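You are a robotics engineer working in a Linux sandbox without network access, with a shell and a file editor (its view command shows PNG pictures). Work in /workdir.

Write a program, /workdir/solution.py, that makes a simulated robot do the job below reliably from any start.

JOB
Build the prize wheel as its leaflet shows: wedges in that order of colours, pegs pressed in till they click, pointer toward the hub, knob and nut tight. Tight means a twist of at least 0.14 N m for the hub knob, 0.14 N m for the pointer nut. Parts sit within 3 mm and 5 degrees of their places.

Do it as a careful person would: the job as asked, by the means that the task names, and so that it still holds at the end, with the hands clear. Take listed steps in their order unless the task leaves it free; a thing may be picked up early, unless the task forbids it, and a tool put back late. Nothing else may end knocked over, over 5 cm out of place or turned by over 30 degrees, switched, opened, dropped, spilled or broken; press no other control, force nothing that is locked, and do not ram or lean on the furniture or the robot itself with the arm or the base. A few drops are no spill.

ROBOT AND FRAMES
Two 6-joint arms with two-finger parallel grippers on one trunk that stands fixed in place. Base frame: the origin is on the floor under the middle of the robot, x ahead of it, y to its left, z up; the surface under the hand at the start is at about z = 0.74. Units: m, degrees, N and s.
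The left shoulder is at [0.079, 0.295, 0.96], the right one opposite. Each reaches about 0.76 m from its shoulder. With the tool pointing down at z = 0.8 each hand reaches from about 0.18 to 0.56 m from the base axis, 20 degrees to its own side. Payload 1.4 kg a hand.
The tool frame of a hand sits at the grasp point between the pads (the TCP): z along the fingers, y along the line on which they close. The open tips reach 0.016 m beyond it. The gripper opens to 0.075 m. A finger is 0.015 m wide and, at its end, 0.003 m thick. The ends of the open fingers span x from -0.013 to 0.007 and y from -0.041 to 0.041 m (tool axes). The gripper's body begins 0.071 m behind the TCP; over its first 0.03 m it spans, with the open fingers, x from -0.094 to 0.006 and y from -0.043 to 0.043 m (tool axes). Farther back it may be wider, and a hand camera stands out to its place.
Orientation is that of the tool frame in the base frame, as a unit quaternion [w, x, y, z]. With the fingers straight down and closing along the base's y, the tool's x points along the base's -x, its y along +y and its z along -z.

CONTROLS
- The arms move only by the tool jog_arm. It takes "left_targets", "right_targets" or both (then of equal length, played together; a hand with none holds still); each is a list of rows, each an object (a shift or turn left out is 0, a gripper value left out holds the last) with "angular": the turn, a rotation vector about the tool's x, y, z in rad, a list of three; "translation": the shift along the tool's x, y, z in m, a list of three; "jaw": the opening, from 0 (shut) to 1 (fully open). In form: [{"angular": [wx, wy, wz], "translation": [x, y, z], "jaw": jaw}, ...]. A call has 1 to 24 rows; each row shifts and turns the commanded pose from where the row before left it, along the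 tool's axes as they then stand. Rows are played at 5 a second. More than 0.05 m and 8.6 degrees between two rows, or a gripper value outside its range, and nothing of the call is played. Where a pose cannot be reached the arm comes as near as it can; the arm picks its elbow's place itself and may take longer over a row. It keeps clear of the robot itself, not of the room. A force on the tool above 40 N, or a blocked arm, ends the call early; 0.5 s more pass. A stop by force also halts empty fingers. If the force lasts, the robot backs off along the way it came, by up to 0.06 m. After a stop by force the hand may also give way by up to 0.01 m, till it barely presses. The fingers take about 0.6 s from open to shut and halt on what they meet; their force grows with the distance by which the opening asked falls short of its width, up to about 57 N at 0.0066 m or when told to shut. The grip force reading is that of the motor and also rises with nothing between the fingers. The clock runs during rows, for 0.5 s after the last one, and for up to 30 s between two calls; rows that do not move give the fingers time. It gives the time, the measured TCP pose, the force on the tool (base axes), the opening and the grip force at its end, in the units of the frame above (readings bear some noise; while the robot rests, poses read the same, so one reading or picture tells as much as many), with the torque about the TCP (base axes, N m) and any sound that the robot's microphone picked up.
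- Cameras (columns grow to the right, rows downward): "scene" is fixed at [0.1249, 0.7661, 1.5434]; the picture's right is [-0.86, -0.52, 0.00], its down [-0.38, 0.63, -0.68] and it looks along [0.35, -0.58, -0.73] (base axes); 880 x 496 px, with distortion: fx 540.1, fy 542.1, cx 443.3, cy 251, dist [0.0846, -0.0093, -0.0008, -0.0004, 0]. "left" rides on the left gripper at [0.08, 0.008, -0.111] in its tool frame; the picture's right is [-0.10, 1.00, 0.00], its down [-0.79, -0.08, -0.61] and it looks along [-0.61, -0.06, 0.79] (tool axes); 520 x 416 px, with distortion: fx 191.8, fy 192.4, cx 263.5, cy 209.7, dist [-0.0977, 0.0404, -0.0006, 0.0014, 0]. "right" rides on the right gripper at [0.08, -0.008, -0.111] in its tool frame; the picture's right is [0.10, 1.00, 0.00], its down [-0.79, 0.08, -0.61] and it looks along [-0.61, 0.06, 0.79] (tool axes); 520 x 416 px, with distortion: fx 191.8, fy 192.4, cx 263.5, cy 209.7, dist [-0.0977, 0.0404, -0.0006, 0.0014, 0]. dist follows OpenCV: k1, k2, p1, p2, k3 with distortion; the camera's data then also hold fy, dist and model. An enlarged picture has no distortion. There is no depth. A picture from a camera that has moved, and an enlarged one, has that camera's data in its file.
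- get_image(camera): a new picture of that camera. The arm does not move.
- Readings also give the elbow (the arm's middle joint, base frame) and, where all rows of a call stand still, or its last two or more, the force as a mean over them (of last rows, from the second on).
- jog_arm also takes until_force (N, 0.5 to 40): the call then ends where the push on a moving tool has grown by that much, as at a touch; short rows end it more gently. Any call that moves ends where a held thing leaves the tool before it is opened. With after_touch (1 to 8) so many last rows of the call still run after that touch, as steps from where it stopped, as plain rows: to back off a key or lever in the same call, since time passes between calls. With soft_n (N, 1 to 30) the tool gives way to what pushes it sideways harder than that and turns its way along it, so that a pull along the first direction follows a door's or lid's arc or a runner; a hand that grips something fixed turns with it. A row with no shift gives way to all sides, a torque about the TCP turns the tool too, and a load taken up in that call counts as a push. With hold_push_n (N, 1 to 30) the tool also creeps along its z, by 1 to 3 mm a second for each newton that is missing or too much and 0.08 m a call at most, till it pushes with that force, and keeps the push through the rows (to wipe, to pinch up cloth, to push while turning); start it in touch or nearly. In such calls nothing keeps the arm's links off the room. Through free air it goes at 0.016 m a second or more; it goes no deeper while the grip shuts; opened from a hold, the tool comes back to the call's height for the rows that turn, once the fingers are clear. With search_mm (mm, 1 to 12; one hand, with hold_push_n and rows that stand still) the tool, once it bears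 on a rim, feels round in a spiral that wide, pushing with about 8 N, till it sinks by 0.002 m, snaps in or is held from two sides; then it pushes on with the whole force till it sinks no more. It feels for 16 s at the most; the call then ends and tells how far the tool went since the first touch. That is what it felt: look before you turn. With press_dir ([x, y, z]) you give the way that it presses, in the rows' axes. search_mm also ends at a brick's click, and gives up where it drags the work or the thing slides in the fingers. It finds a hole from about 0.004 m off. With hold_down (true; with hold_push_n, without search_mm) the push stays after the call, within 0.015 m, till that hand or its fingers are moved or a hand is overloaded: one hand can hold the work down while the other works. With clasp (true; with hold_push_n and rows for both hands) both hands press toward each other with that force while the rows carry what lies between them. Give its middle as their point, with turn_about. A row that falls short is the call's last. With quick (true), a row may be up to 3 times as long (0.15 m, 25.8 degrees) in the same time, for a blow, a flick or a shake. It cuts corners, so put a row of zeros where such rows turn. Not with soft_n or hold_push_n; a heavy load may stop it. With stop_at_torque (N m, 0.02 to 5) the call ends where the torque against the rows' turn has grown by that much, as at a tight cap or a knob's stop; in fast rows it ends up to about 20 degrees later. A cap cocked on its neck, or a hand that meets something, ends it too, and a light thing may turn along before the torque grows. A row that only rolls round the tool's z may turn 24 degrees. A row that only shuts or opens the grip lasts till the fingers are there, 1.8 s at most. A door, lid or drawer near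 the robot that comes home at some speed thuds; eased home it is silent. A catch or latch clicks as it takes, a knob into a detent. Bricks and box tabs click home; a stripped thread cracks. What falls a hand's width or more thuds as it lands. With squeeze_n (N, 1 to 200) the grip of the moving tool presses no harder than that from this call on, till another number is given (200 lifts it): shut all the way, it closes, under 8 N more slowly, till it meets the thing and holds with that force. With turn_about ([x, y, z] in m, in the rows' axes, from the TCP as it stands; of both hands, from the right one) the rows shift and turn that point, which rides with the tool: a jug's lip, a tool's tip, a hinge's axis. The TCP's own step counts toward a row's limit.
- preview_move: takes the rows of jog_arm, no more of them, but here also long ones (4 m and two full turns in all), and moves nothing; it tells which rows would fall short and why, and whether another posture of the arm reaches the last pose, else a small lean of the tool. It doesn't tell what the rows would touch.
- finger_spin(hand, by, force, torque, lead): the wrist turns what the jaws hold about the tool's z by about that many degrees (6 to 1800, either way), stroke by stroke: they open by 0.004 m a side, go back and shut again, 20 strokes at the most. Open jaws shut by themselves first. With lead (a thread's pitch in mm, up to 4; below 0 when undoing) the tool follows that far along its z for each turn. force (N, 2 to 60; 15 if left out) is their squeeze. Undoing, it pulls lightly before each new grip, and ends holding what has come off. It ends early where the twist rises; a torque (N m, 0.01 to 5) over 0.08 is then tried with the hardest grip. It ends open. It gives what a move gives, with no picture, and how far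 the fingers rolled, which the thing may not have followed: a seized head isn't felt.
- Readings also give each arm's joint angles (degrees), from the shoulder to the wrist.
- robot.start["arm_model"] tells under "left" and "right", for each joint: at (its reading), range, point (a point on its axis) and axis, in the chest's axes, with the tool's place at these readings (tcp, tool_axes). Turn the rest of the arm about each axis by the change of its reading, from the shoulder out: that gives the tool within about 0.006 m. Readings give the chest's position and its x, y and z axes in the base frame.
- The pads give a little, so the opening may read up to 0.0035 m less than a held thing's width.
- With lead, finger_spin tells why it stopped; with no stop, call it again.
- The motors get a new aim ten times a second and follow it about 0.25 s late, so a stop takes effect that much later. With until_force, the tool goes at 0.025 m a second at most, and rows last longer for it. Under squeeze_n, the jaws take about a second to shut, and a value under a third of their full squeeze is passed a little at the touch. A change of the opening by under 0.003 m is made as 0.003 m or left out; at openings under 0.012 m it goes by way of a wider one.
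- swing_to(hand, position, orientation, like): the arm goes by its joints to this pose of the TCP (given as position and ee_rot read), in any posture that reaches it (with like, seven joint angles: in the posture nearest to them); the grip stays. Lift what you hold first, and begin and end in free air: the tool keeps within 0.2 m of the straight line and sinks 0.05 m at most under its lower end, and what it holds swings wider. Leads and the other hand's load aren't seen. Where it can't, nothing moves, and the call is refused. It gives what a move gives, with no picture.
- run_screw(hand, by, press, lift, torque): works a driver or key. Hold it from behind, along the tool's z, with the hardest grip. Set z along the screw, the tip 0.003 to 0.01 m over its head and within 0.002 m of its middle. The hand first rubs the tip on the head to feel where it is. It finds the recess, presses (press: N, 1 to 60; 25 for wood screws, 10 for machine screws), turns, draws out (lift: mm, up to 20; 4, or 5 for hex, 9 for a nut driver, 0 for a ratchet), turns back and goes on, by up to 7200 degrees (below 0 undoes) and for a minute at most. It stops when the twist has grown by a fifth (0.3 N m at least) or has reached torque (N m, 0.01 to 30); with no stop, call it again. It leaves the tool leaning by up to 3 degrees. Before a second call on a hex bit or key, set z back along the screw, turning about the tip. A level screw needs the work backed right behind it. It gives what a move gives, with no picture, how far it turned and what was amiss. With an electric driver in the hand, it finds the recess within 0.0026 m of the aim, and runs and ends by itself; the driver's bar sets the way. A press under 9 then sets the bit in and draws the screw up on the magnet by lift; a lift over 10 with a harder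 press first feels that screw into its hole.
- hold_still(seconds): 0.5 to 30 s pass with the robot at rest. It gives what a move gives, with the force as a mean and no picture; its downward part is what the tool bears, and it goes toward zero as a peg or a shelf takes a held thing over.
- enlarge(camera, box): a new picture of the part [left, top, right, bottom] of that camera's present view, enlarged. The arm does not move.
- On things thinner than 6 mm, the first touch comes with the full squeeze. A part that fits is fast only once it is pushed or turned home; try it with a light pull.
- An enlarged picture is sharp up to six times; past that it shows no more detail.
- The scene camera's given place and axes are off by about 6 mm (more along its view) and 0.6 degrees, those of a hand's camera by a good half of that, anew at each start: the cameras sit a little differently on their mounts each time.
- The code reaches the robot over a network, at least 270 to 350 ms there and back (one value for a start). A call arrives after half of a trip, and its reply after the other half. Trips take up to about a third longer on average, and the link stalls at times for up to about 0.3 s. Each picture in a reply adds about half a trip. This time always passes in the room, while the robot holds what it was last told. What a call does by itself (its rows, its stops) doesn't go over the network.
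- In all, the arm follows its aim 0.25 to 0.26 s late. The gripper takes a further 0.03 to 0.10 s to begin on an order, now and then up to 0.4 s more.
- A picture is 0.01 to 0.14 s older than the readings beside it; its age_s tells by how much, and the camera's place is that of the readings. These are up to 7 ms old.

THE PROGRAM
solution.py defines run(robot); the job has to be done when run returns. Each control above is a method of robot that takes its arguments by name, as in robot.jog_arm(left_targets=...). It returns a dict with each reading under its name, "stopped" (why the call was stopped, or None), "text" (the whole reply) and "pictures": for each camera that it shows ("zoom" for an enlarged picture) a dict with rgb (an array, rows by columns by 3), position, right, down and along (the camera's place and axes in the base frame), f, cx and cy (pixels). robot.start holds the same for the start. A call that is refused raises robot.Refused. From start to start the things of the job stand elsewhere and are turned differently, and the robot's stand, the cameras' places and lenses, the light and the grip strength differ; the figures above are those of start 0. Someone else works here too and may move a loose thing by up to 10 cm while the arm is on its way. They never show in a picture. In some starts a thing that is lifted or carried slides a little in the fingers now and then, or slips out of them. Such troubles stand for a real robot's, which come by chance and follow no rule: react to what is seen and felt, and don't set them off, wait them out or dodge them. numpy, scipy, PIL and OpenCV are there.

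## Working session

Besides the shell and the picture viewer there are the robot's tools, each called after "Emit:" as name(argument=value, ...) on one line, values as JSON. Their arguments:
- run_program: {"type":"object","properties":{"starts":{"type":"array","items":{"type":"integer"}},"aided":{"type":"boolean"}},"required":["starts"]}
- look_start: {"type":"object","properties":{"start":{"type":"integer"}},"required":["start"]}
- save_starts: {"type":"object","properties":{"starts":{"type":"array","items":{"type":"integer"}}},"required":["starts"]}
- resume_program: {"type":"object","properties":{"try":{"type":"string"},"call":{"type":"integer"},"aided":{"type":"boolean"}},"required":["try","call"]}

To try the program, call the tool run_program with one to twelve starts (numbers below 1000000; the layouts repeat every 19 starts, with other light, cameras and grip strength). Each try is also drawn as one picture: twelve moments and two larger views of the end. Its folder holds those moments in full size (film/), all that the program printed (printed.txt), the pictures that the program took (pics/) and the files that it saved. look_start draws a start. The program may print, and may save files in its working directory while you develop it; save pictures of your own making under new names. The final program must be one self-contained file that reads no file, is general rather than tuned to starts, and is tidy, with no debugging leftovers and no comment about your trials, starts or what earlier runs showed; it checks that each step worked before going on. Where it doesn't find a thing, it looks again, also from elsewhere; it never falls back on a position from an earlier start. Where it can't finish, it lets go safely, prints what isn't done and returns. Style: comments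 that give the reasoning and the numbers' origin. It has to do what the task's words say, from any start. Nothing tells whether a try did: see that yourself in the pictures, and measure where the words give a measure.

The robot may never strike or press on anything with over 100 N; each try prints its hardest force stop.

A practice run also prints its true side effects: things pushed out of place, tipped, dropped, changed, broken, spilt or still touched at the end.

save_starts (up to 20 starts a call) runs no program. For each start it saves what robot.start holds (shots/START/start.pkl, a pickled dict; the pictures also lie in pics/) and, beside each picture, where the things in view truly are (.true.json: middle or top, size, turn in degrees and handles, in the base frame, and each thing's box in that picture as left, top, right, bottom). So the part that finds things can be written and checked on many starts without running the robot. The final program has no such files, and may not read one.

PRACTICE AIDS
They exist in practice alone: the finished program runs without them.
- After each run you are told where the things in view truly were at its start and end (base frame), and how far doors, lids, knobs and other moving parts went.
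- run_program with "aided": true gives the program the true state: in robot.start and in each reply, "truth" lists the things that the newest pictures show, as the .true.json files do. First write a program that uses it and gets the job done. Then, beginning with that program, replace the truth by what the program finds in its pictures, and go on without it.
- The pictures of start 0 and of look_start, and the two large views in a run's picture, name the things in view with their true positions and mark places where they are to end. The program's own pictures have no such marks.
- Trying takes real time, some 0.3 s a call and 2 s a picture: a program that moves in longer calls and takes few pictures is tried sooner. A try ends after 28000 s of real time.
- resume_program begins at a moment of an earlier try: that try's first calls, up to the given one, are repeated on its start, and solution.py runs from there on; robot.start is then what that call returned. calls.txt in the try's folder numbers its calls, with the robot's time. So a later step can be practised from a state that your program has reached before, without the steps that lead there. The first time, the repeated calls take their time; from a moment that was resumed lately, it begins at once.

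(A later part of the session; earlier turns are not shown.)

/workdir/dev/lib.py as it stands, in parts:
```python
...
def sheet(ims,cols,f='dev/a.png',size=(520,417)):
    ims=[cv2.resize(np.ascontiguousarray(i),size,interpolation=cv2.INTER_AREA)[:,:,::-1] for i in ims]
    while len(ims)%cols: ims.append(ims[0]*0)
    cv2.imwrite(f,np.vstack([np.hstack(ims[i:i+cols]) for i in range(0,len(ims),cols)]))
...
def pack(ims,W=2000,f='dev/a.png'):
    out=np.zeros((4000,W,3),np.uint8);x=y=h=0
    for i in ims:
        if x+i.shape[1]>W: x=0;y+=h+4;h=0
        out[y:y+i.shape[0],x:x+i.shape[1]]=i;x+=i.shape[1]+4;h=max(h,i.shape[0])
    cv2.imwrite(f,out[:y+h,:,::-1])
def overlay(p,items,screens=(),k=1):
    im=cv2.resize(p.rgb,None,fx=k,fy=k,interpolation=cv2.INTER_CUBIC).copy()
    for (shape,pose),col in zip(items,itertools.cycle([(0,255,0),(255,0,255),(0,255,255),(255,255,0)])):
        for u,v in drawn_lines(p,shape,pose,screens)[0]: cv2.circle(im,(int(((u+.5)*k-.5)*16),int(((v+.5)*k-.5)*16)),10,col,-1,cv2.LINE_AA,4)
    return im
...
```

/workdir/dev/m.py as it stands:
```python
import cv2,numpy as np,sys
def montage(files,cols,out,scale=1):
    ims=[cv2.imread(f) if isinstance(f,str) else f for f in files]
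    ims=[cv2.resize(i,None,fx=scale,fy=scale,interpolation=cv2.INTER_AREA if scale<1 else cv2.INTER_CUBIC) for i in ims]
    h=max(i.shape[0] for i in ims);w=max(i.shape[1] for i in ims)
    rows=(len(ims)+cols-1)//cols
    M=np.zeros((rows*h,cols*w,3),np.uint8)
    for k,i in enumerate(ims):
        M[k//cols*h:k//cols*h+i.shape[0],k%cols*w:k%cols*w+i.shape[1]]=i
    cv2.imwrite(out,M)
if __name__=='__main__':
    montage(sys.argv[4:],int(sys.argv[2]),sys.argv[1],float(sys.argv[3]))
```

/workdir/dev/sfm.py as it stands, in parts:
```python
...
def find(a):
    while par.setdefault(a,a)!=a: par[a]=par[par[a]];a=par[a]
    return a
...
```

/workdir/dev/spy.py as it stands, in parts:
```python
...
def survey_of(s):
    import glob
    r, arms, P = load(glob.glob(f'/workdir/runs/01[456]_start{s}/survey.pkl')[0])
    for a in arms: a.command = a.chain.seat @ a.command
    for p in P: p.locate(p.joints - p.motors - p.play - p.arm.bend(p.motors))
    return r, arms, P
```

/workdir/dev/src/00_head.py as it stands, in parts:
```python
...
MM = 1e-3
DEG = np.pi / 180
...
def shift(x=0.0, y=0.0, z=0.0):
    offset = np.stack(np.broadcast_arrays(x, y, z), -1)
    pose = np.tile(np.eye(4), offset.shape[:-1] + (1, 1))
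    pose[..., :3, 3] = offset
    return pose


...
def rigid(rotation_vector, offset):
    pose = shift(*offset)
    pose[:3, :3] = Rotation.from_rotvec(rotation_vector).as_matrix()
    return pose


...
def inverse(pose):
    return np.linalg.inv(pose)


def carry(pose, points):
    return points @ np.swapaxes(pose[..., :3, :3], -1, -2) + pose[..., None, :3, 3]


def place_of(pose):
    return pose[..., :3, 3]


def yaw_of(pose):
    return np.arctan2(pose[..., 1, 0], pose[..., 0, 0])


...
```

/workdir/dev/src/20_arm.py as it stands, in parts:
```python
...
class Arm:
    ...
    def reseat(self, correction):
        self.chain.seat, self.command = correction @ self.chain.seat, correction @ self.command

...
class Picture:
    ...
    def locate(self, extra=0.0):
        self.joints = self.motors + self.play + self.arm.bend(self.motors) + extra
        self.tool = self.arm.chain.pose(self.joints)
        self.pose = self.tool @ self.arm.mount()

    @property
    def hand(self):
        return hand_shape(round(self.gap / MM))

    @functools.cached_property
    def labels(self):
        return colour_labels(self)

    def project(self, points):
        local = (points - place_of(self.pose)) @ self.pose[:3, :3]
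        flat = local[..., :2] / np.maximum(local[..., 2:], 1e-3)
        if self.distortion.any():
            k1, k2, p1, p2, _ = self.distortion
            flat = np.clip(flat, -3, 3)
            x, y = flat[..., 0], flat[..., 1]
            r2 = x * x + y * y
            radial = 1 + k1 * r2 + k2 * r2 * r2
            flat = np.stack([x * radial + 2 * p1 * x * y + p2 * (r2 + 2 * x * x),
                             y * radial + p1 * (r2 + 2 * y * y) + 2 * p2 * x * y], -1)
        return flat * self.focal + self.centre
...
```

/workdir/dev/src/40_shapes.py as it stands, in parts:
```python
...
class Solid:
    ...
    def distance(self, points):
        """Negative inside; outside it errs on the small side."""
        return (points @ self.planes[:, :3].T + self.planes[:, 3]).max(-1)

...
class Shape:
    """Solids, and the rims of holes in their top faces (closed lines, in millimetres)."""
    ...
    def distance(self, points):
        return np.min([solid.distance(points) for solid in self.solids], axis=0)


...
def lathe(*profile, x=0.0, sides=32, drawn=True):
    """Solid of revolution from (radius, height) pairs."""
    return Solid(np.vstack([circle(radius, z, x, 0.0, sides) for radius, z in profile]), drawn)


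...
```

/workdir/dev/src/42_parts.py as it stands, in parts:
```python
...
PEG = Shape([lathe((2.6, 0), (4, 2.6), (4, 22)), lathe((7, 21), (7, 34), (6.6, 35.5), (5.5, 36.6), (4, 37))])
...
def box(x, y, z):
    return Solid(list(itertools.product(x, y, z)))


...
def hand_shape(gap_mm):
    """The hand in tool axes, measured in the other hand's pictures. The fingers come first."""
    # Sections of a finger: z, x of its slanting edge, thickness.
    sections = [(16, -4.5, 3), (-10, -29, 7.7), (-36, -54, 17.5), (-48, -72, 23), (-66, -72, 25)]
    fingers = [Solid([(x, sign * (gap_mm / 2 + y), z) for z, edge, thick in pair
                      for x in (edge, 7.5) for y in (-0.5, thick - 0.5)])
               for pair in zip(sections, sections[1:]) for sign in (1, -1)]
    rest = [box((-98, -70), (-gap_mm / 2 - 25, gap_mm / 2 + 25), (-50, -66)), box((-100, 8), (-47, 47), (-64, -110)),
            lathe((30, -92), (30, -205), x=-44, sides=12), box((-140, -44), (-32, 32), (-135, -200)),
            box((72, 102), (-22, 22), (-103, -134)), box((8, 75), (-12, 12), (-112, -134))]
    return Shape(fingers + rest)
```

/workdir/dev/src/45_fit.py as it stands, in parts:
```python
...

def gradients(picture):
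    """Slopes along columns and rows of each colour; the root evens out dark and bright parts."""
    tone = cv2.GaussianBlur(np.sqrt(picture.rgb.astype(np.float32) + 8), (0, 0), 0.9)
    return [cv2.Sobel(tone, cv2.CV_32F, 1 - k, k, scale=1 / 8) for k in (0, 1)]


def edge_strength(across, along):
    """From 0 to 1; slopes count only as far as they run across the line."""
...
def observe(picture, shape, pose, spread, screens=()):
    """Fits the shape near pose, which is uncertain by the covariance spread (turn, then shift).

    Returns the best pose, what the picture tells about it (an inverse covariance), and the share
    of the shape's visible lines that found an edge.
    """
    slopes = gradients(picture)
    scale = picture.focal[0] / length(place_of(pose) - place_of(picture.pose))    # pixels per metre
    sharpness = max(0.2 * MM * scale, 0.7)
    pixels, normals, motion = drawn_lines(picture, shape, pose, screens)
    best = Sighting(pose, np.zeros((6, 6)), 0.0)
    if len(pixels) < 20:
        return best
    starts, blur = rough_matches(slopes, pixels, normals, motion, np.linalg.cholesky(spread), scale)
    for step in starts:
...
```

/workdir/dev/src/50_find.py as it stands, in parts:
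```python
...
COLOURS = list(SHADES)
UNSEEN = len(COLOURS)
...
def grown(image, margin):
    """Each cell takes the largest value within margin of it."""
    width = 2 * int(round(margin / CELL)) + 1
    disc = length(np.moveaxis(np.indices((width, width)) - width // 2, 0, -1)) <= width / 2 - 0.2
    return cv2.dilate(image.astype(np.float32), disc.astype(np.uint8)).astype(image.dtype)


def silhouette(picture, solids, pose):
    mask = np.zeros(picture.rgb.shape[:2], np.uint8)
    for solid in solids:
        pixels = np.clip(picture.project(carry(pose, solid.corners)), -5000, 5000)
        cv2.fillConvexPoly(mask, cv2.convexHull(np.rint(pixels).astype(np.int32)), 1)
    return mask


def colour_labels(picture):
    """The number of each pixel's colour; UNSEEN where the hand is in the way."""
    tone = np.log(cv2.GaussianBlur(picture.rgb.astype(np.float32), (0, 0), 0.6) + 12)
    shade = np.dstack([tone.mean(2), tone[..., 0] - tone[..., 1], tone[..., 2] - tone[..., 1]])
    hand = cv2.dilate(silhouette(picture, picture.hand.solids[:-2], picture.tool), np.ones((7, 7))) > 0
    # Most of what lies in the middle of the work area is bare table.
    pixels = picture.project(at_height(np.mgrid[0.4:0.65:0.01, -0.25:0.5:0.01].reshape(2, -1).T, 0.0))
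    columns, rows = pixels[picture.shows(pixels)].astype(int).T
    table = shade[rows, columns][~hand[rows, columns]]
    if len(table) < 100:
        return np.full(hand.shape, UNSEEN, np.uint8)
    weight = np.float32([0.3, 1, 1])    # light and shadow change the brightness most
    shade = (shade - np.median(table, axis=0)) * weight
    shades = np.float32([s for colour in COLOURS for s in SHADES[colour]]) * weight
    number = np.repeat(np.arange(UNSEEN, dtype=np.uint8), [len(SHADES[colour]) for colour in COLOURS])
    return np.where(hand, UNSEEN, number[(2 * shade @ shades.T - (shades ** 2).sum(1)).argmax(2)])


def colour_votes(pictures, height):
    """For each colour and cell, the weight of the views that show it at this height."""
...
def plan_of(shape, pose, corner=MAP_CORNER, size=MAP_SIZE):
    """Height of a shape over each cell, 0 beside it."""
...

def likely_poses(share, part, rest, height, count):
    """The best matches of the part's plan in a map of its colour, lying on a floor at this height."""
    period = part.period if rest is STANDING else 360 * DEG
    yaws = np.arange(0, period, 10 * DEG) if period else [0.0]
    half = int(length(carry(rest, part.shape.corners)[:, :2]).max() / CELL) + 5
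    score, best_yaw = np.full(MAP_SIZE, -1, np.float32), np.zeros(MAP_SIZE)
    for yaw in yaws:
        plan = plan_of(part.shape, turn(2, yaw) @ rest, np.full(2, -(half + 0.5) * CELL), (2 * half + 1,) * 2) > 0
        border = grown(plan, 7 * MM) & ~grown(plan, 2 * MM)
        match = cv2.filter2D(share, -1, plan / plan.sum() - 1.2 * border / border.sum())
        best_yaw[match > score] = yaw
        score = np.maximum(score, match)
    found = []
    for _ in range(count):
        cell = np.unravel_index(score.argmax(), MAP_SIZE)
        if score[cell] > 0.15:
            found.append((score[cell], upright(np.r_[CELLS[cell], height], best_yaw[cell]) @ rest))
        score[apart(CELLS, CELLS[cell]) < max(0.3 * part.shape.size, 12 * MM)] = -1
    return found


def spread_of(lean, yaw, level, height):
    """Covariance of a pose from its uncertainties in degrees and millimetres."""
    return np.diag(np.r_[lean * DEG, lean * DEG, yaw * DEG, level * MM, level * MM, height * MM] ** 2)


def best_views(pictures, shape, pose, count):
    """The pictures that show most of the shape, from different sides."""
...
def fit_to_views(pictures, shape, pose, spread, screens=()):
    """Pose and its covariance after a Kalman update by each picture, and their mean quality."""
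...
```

View /workdir/dev/a.png

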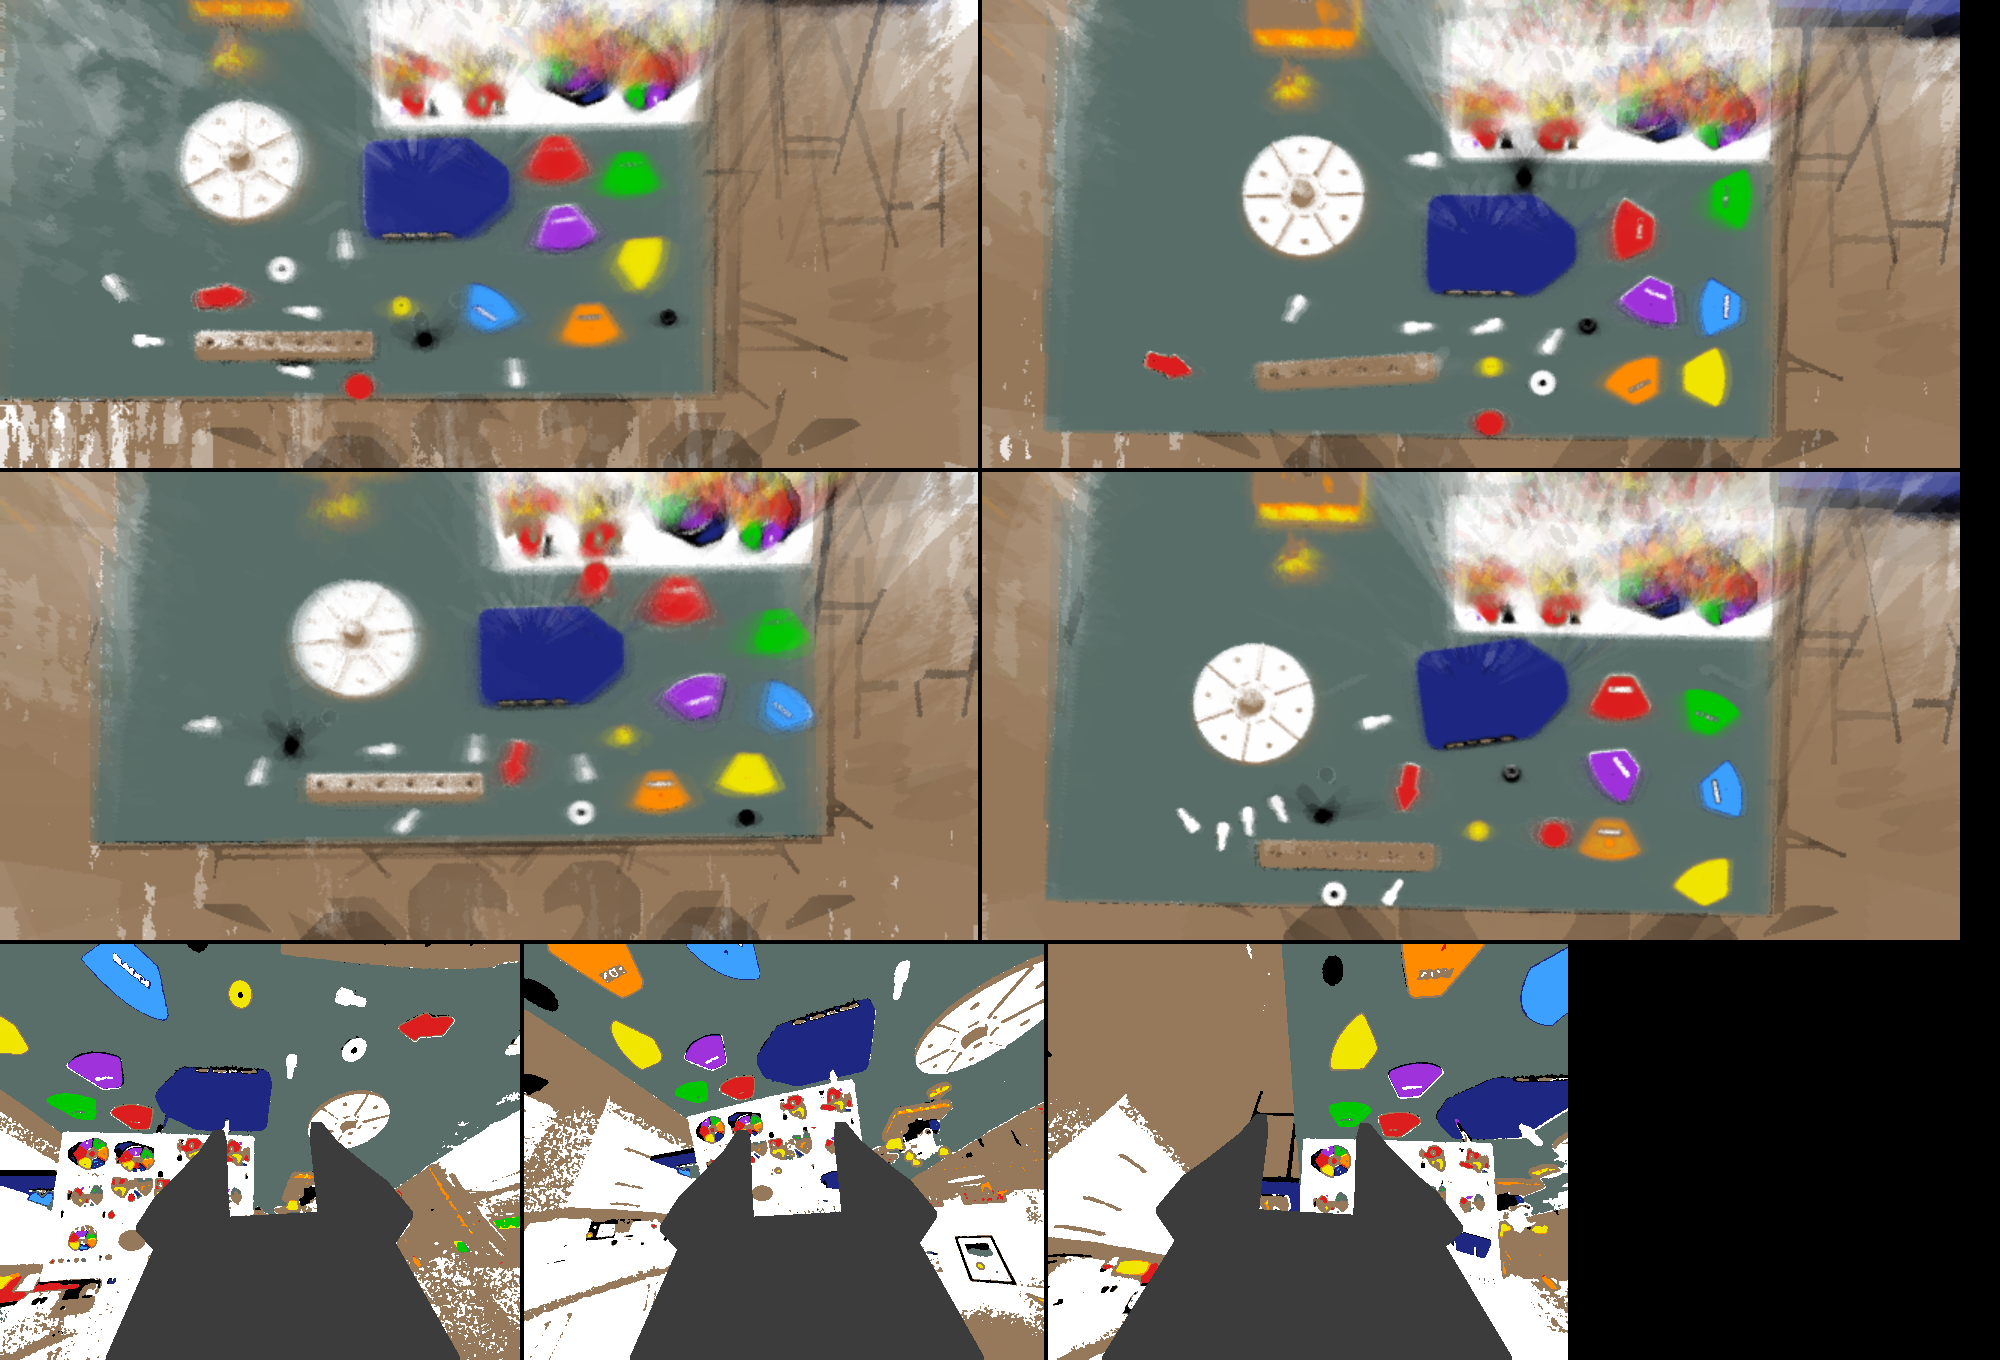

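```bash
cd /workdir && cat >> dev/src/50_find.py <<'E'


def colour_share(pictures, shape, pose, colour, screens=()):
    """How much of the shape's area has this colour in the pictures."""
    hits = total = 0
    for picture in pictures:
        mask = (silhouette(picture, shape.solids, pose) > 0) & (picture.labels != UNSEEN)
        for other, other_pose in screens:
            mask &= silhouette(picture, other.solids, other_pose) == 0
        hits, total = hits + (picture.labels[mask] == COLOURS.index(colour)).sum(), total + mask.sum()
    return hits / max(total, 1)


def find_parts(pictures, wanted, known, floor=0.0, doubt=2.0):
    """Sets the pose of each wanted part that lies at this height, give or take doubt millimetres."""
    votes = colour_votes(pictures, floor + 7 * MM)
    shares = votes / np.maximum(votes.sum(0), 1e-6)
    # Whatever is printed on the leaflet has no bare table near it.
    near_table = grown(shares[0] > 0.5, 14 * MM)
    kinds, finds = collections.defaultdict(list), []
    for part in wanted:
        kinds[part.shape, part.colour].append(part)
    for (shape, colour), parts in kinds.items():
        allowed = grown(near_table, 0.3 * shape.size - 14 * MM) if shape.size > 0.08 else near_table
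        for rest in parts[0].rests:
            for match, pose in likely_poses(shares[COLOURS.index(colour)], allowed, parts[0], rest, floor, len(parts) + 2):
                views = best_views(pictures, shape, pose, 3)
                spread = spread_of(0.7, np.clip(0.4 / shape.size, 2, 8), 2.5, doubt)
                pose, _, quality = fit_to_views(views, shape, pose, spread)
                finds.append((quality * colour_share(views, shape, pose, colour), pose, parts, match, quality))
    known = [part for part in known if part.pose is not None]
    for merit, pose, parts, match, quality in sorted(finds, key=lambda find: -find[0]):
        core = carry(pose, parts[0].shape.corners.mean(0)[None])
        taken = any(other.shape.distance(carry(inverse(other.pose), core))[0] < 4 * MM for other in known)
        waiting = [part for part in parts if part.pose is None]
        LOG.append((parts[0].name, merit, match, quality, taken, bool(waiting), place_of(pose)))
        if merit > 0.3 and waiting and not taken:
            waiting[0].pose = pose
            known.append(waiting[0])
LOG = []

def level(arms, pictures, parts):
    """Moves the frame so that the table is at z = 0, going by the parts that lie on it."""
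    feet = np.array([place_of(part.pose) for part in parts if part.pose is not None])
    rows, weight = np.c_[np.ones(len(feet)), feet[:, :2] - [0.5, 0]], np.ones(len(feet))
    for _ in range(5):    # the last term: the robot's stand leans by a degree at most
        plane = np.linalg.solve(rows.T @ (rows * weight[:, None]) + np.diag([0, 1, 1]) * (MM / DEG) ** 2,
                                rows.T @ (weight * feet[:, 2]))
        weight = 1 / (1 + ((feet[:, 2] - rows @ plane) / (1.5 * MM)) ** 2)
    correction = shift(0.5) @ rigid([-plane[2], plane[1], 0], [0, 0, -plane[0]]) @ shift(-0.5)
    for arm in arms:
        arm.reseat(correction)
    for thing in pictures + [part for part in parts if part.pose is not None]:
        thing.pose = correction @ thing.pose
    for picture in pictures:
        picture.tool = correction @ picture.tool
    return plane, feet[:, 2] - rows @ plane
E
python3 - <<'E'
def sub(f,a,b):
    s=open(f).read(); assert s.count(a)==1,(f,a,s.count(a)); open(f,'w').write(s.replace(a,b))
f='/workdir/dev/src/50_find.py'
sub(f,"def likely_poses(share, part,","def likely_poses(share, allowed, part,")
sub(f,"    found = []\n","    found, score = [], score * allowed\n")
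E
cat > dev/t3.py <<'E'
exec(open('dev/lib.py').read())
for s in map(int,sys.argv[1:]):
  r,arms,P=survey_of(s);K=kit();t=time.time()
  big=[p for p in K.values() if p.shape.size>.09]
  find_parts(P,big,[],0,7);pl,res=level(arms,P,big);t1=time.time()-t
  for p in big:p.pose=None
  LOG.clear();find_parts(P,list(K.values()),[]);pl2,res2=level(arms,P,[p for p in K.values() if p.shape is not PEG])
  print(s,'t %.1f %.1f'%(t1,time.time()-t),pl*[1e3,57,57],pl2*[1e3,57,57],'rms %.2f'%(res2.std()/MM),'missing',[k for k,p in K.items() if p.pose is None])
  print('   low',[(l[0],round(l[1],2)) for l in LOG if not l[4] and l[5] and l[1]<.55],'spare',[(l[0],round(l[1],2),'T' if l[4] else '',l[6][:2].round(2).tolist()) for l in LOG if (l[4] or not l[5]) and l[1]>.3])
E
timeout 570 python3 -u dev/t3.py 0 1 2 3 4 5 6 7 8 9 10 11 12 13 14 15 16 17 18 | sed 's/np.float64//g'
```

```text
Traceback (most recent call last):
  File "/workdir/dev/t3.py", line 5, in <module>
    find_parts(P,big,[],0,7);pl,res=level(arms,P,big);t1=time.time()-t
                                    ~~~~~^^^^^^^^^^^^
  File "/workdir/dev/src/50_find.py", line 191, in level
    rows, weight = np.c_[np.ones(len(feet)), feet[:, :2] - [0.5, 0]], np.ones(len(feet))
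                                             ~~~~^^^^^^^
IndexError: too many indices for array: array is 1-dimensional, but 2 were indexed
```

```bash
cd /workdir && python3 - <<'E'
def sub(f,a,b):
    s=open(f).read(); assert s.count(a)==1,(f,a,s.count(a)); open(f,'w').write(s.replace(a,b))
sub('dev/src/42_parts.py','''    rest = [box((-98, -70), (-gap_mm / 2 - 25, gap_mm / 2 + 25), (-50, -66)), box((-100, 8), (-47, 47), (-64, -110)),
            lathe((30, -92), (30, -205), x=-44, sides=12), box((-140, -44), (-32, 32), (-135, -200)),
            box((72, 102), (-22, 22), (-103, -134)), box((8, 75), (-12, 12), (-112, -134))]
    return Shape(fingers + rest)''','''    return Shape(fingers + [box((-98, -70), (-gap_mm / 2 - 25, gap_mm / 2 + 25), (-50, -66)),
                            box((-100, 8), (-47, 47), (-64, -110)), lathe((30, -92), (30, -205), x=-44, sides=12)])


# What the hand's camera cannot see of the hand: itself, its bracket and the wrist motor.
HAND_BACK = [box((72, 102), (-22, 22), (-103, -134)), box((8, 75), (-12, 12), (-112, -134)),
             box((-140, -44), (-32, 32), (-135, -200))]''')
sub('dev/src/50_find.py','picture.hand.solids[:-2]','picture.hand.solids')
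E
timeout 570 python3 -u dev/t3.py 0 1 2 3 4 5 6 7 8 9 10 11 12 13 14 15 16 17 18 | sed 's/np.float64//g'
```

```text
0 t 12.1 35.7 [-10.557  -1.145   0.025] [-0.597 -0.075 -0.073] rms 0.37 missing []
   low [('stand', (0.42)), ('disc', (0.41)), ('red wedge', (0.32)), ('green wedge', (0.31))] spare [('nut', (0.49), 'T', [0.41, 0.14]), ('peg 1', (0.3), 'T', [0.5, 0.57])]
1 t 12.0 35.0 [-4.42  -0.927  0.049] [-0.451 -0.033 -0.063] rms 0.39 missing []
   low [('post', (0.5)), ('bearing', (0.5)), ('disc', (0.39)), ('peg 1', (0.32))] spare [('nut', (0.37), 'T', [0.38, -0.07]), ('nut', (0.36), 'T', [0.38, -0.07])]
2 t 11.1 34.7 [-5.209 -0.827 -0.133] [-0.112 -0.025  0.017] rms 0.28 missing []
   low [('collar', (0.53)), ('bearing', (0.51)), ('peg 1', (0.49)), ('disc', (0.42))] spare [('nut', (0.36), 'T', [0.42, -0.07]), ('peg 1', (0.31), 'T', [0.58, 0.28])]
3 t 11.5 33.5 [-3.768 -0.817 -0.106] [-0.132  0.046  0.002] rms 0.97 missing []
   low [('red wedge', (0.54)), ('collar', (0.51)), ('nut', (0.5)), ('bearing', (0.5)), ('peg 1', (0.46)), ('post', (0.46)), ('disc', (0.35))] spare [('nut', (0.35), 'T', [0.48, -0.23])]
4 t 12.2 35.4 [-5.194 -0.944  0.078] [-0.333 -0.087 -0.042] rms 0.38 missing []
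   low [('collar', (0.54)), ('bearing', (0.5)), ('disc', (0.44))] spare [('nut', (0.43), 'T', [0.44, 0.07])]
5 t 11.9 33.5 [-4.977 -0.725  0.038] [-0.039 -0.083  0.003] rms 0.26 missing ['disc']
   low [('post', (0.54)), ('bearing', (0.52)), ('nut', (0.46)), ('disc', (0.25)), ('disc', (0.05))] spare [('nut', (0.38), 'T', [0.56, 0.33])]
6 t 10.9 33.3 [-5.822 -0.772 -0.052] [ 0.033 -0.192  0.053] rms 0.26 missing ['red wedge']
   low [('disc', (0.44)), ('bearing', (0.42)), ('nut', (0.34)), ('red wedge', (0.29)), ('red wedge', (0.28))] spare [('nut', (0.36), 'T', [0.63, 0.1])]
7 t 10.3 30.9 [-5.338 -1.042  0.227] [ 0.368 -0.232  0.104] rms 0.45 missing []
   low [('peg 1', (0.52))] spare [('nut', (0.41), 'T', [0.41, -0.07])]
8 t 11.3 32.8 [-11.633  -1.117  -0.001] [-0.144 -0.201  0.01 ] rms 0.28 missing ['red wedge']
   low [('knob', (0.54)), ('stand', (0.51)), ('bearing', (0.51)), ('green wedge', (0.34)), ('red wedge', (0.18)), ('red wedge', (0.09))] spare [('nut', (0.43), 'T', [0.5, 0.32])]
9 t 10.5 31.4 [-2.062 -0.346 -0.309] [ 0.954 -0.497  0.145] rms 0.61 missing ['bearing', 'green wedge']
   low [('peg 1', (0.48)), ('peg 1', (0.47)), ('disc', (0.36)), ('green wedge', (0.28)), ('green wedge', (0.24)), ('green wedge', (0.17))] spare [('nut', (0.62), 'T', [0.39, -0.28]), ('nut', (0.39), 'T', [0.42, -0.07])]
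10 t 10.5 31.5 [-3.928 -0.621 -0.036] [ 0.056 -0.02  -0.006] rms 0.41 missing []
   low [('bearing', (0.53)), ('peg 1', (0.48)), ('disc', (0.48)), ('green wedge', (0.31))] spare [('nut', (0.4), 'T', [0.5, 0.29])]
11 t 10.2 31.3 [-7.087 -0.775  0.026] [-0.448  0.084 -0.047] rms 0.50 missing ['peg 6']
   low [('peg 1', (0.53)), ('bearing', (0.53)), ('disc', (0.47))] spare [('nut', (0.45), 'T', [0.63, -0.02])]
12 t 11.6 33.3 [-9.569 -1.12   0.096] [-0.518 -0.031 -0.069] rms 0.50 missing []
   low [('peg 1', (0.53)), ('collar', (0.53)), ('pointer', (0.52)), ('peg 1', (0.46)), ('post', (0.45)), ('bearing', (0.41))] spare [('nut', (0.4), 'T', [0.67, 0.14]), ('nut', (0.38), 'T', [0.67, 0.14])]
13 t 10.2 30.8 [-6.556 -1.108  0.041] [-0.14  -0.039 -0.031] rms 0.36 missing []
   low [('peg 1', (0.55)), ('nut', (0.53)), ('post', (0.52)), ('collar', (0.47)), ('orange wedge', (0.44)), ('bearing', (0.4)), ('disc', (0.33))] spare [('nut', (0.41), 'T', [0.41, 0.25])]
14 t 11.7 37.0 [-7.407 -1.112 -0.095] [-0.151 -0.147 -0.02 ] rms 0.15 missing []
   low [('bearing', (0.46))] spare [('nut', (0.34), 'T', [0.43, 0.14])]
15 t 13.1 38.3 [-5.571 -0.989 -0.115] [-0.161 -0.06  -0.042] rms 0.44 missing []
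   low [('collar', (0.55)), ('bearing', (0.54)), ('disc', (0.52))] spare [('nut', (0.49), 'T', [0.31, -0.2]), ('nut', (0.41), 'T', [0.42, 0.09])]
```

```bash
cd /workdir && python3 - <<'E'
def sub(f,a,b):
    s=open(f).read(); assert s.count(a)==1,(f,a,s.count(a)); open(f,'w').write(s.replace(a,b))
f='dev/src/45_fit.py'
sub(f,'''def gradients(picture):
    """Slopes along columns and rows of each colour; the root evens out dark and bright parts."""
    tone = cv2.GaussianBlur(np.sqrt(picture.rgb.astype(np.float32) + 8), (0, 0), 0.9)
    return [cv2.Sobel(tone, cv2.CV_32F, 1 - k, k, scale=1 / 8) for k in (0, 1)]


''','')
sub(f,"slopes = gradients(picture)","slopes = picture.slopes")
sub('dev/src/20_arm.py','''    @functools.cached_property
    def labels''','''    @functools.cached_property
    def slopes(self):
        """Along columns and rows, of each colour; the root evens out dark and bright parts."""
        tone = cv2.GaussianBlur(np.sqrt(self.rgb.astype(np.float32) + 8), (0, 0), 0.9)
        return [cv2.Sobel(tone, cv2.CV_32F, 1 - k, k, scale=1 / 8) for k in (0, 1)]

    @functools.cached_property
    def labels''')
E
cat > dev/t4.py <<'E'
exec(open('dev/lib.py').read())
import cProfile,pstats
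I=[]
for s,names in((8,['red wedge','green wedge']),(9,['bearing','disc']),(5,['disc'])):
  r,arms,P=survey_of(s);K=kit()
  big=[p for p in K.values() if p.shape.size>.09]
  pr=cProfile.Profile();pr.enable();find_parts(P,big,[],0,7);pr.disable();pl,res=level(arms,P,big)
  V=colour_votes(P,.007);S=V/(V.sum(0)+1e-6)
  for n in names:
    k=K[n];al=grown(S[0]>.5,.06 if n=='disc' else .025)
    c=likely_poses(S[COLOURS.index(k.colour)],al,k,STANDING,0,3);print(n,[(round(float(m),2),place_of(T)[:2].round(3),round(yaw_of(T)/DEG)) for m,T in c])
    T=c[0][1];vs=best_views(P,k.shape,T,3)
    for p in vs:
      o=observe(p,k.shape,T,spread_of(.7,4,2.5,2),[(p.hand,p.tool)]);print('  ',round(o.quality,2),end='')
      im=overlay(p,[(k.shape,o.pose)],k=3);u,v=(p.project(place_of(T))*3).astype(int);im=cv2.copyMakeBorder(im,150,150,150,150,0);I.append(im[v:v+300,u:u+300])
sheet(I,6,size=(300,300))
pstats.Stats(pr).sort_stats('tottime').print_stats(8)
E
python3 dev/t4.py | cut -c1-220
```

```text
red wedge [(0.47, array([0.481, 0.011]), -130), (0.45, array([ 0.713, -0.213]), -60), (0.42, array([ 0.693, -0.191]), 170)]
   0.12   0.25   0.22green wedge [(0.5, array([ 0.663, -0.341]), 70), (0.39, array([ 0.661, -0.313]), 60), (0.25, array([ 0.637, -0.327]), -170)]
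   0.34   0.34   0.42bearing [(0.44, array([0.519, 0.181]), 0), (0.42, array([ 0.715, -0.103]), 0), (0.41, array([ 0.483, -0.073]), 0)]
   0.18   0.16   0.15disc [(0.3, array([0.703, 0.171]), 10), (0.18, array([ 0.767, -0.057]), 20)]
   0.13   0.12   0.25disc [(0.31, array([0.687, 0.147]), 20), (0.18, array([ 0.789, -0.055]), 10)]
   0.13   0.14   0.12         827879 function calls in 14.019 seconds

   Ordered by: internal time
   List reduced from 230 to 8 due to restriction <8>

   ncalls  tottime  percall  cumtime  percall filename:lineno(function)
    44740    5.389    0.000    5.389    0.000 {method 'reduce' of 'numpy.ufunc' objects}
     2160    2.199    0.001    2.199    0.001 {built-in method numpy._core._multiarray_umath.c_einsum}
      258    2.068    0.008    2.068    0.008 {filter2D}
       72    1.164    0.016    8.883    0.123 /workdir/dev/src/45_fit.py:40(rough_matches)
     9090    0.381    0.000    0.732    0.000 /workdir/dev/src/40_shapes.py:30(hides)
     1885    0.235    0.000    0.235    0.000 {remap}
     4679    0.190    0.000    0.255    0.000 /workdir/dev/src/20_arm.py:158(project)
```

View /workdir/dev/a.png

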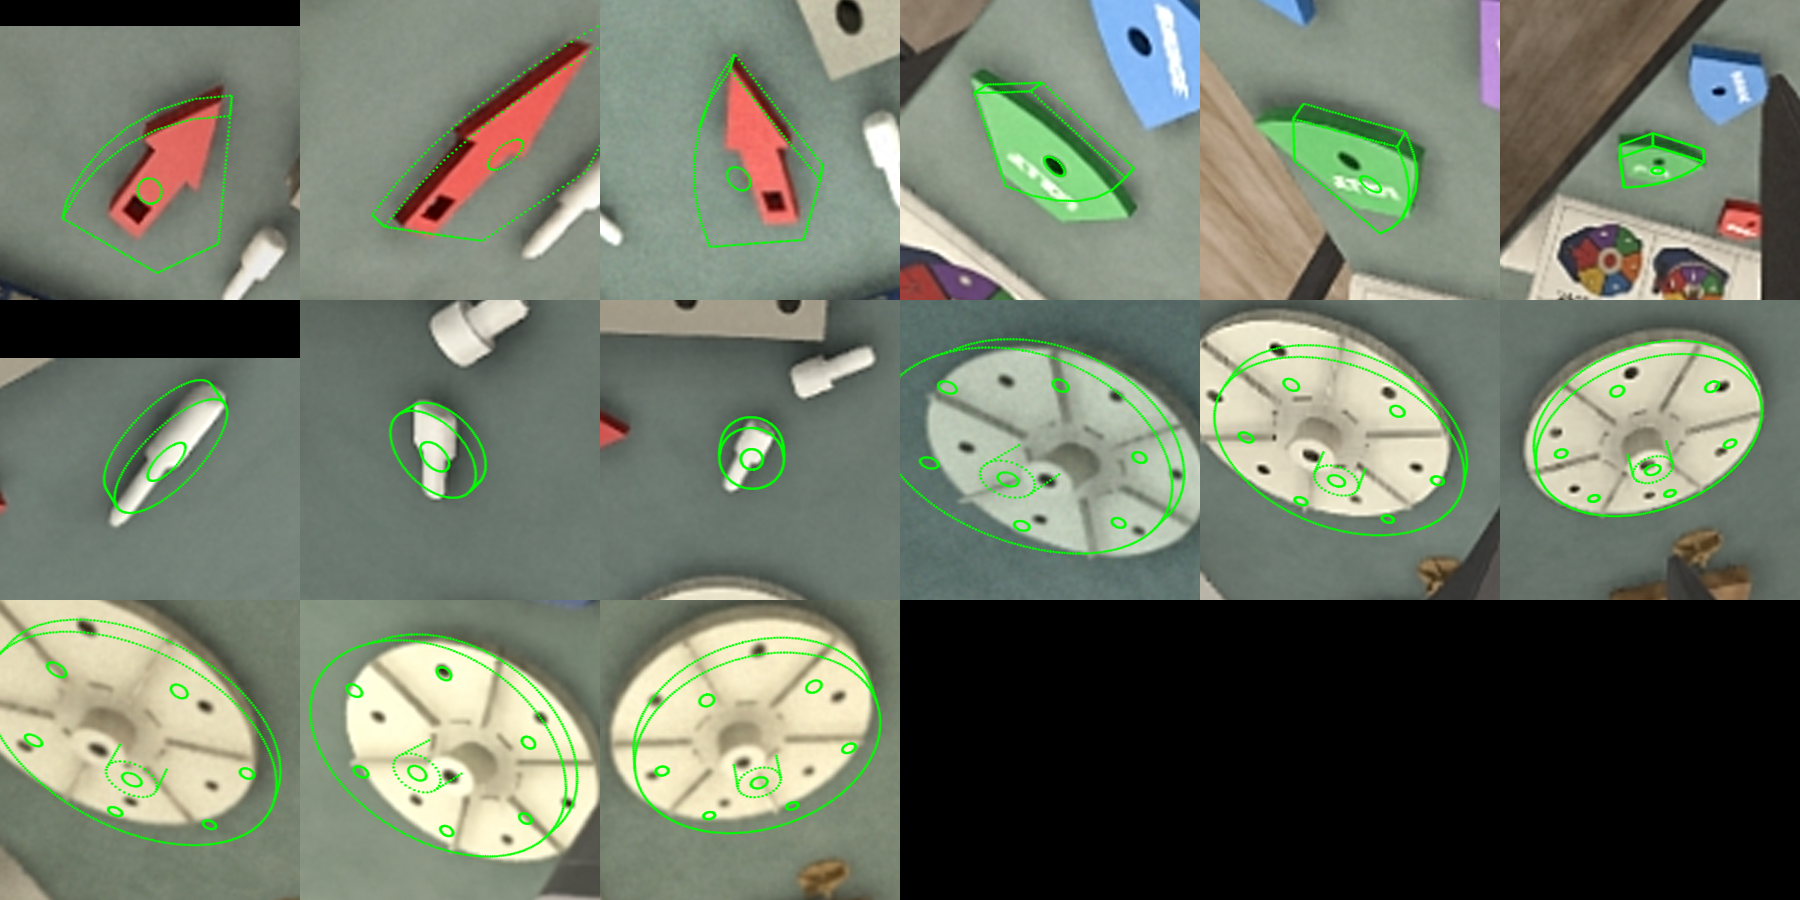

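```bash
cd /workdir && cat > dev/t4.py <<'E'
exec(open('dev/lib.py').read())
r,arms,P=survey_of(8);K=kit()
for a in arms: a.reseat(shift(0.5) @ rigid([0,-1.3*DEG, 0], [0, 0, .0117]) @ shift(-0.5))
for p in P: p.locate()
V=colour_votes(P,.007);S=V/(V.sum(0)+1e-6)
I=[]
for n in('red wedge','green wedge'):
  k=K[n];sh=S[COLOURS.index(k.colour)]
  c=likely_poses(sh,np.ones(MAP_SIZE),k,STANDING,0,2);print(n,[(round(float(m),2),place_of(T)[:2].round(3),round(yaw_of(T)/DEG)) for m,T in c])
  im=np.dstack([sh,(plan_of(k.shape,c[0][1])>0)*.4,S[0]*.5]);I.append(cv2.resize((im*255).astype(np.uint8)[200:320,60:260],None,fx=4,fy=4,interpolation=cv2.INTER_NEAREST))
pack(I,1700)
E
python3 dev/t4.py | cut -c1-220
```

```text
red wedge [(0.46, array([0.479, 0.009]), -140), (0.46, array([ 0.703, -0.205]), -10)]
green wedge [(0.49, array([ 0.667, -0.325]), 60), (0.42, array([ 0.669, -0.353]), -50)]
```

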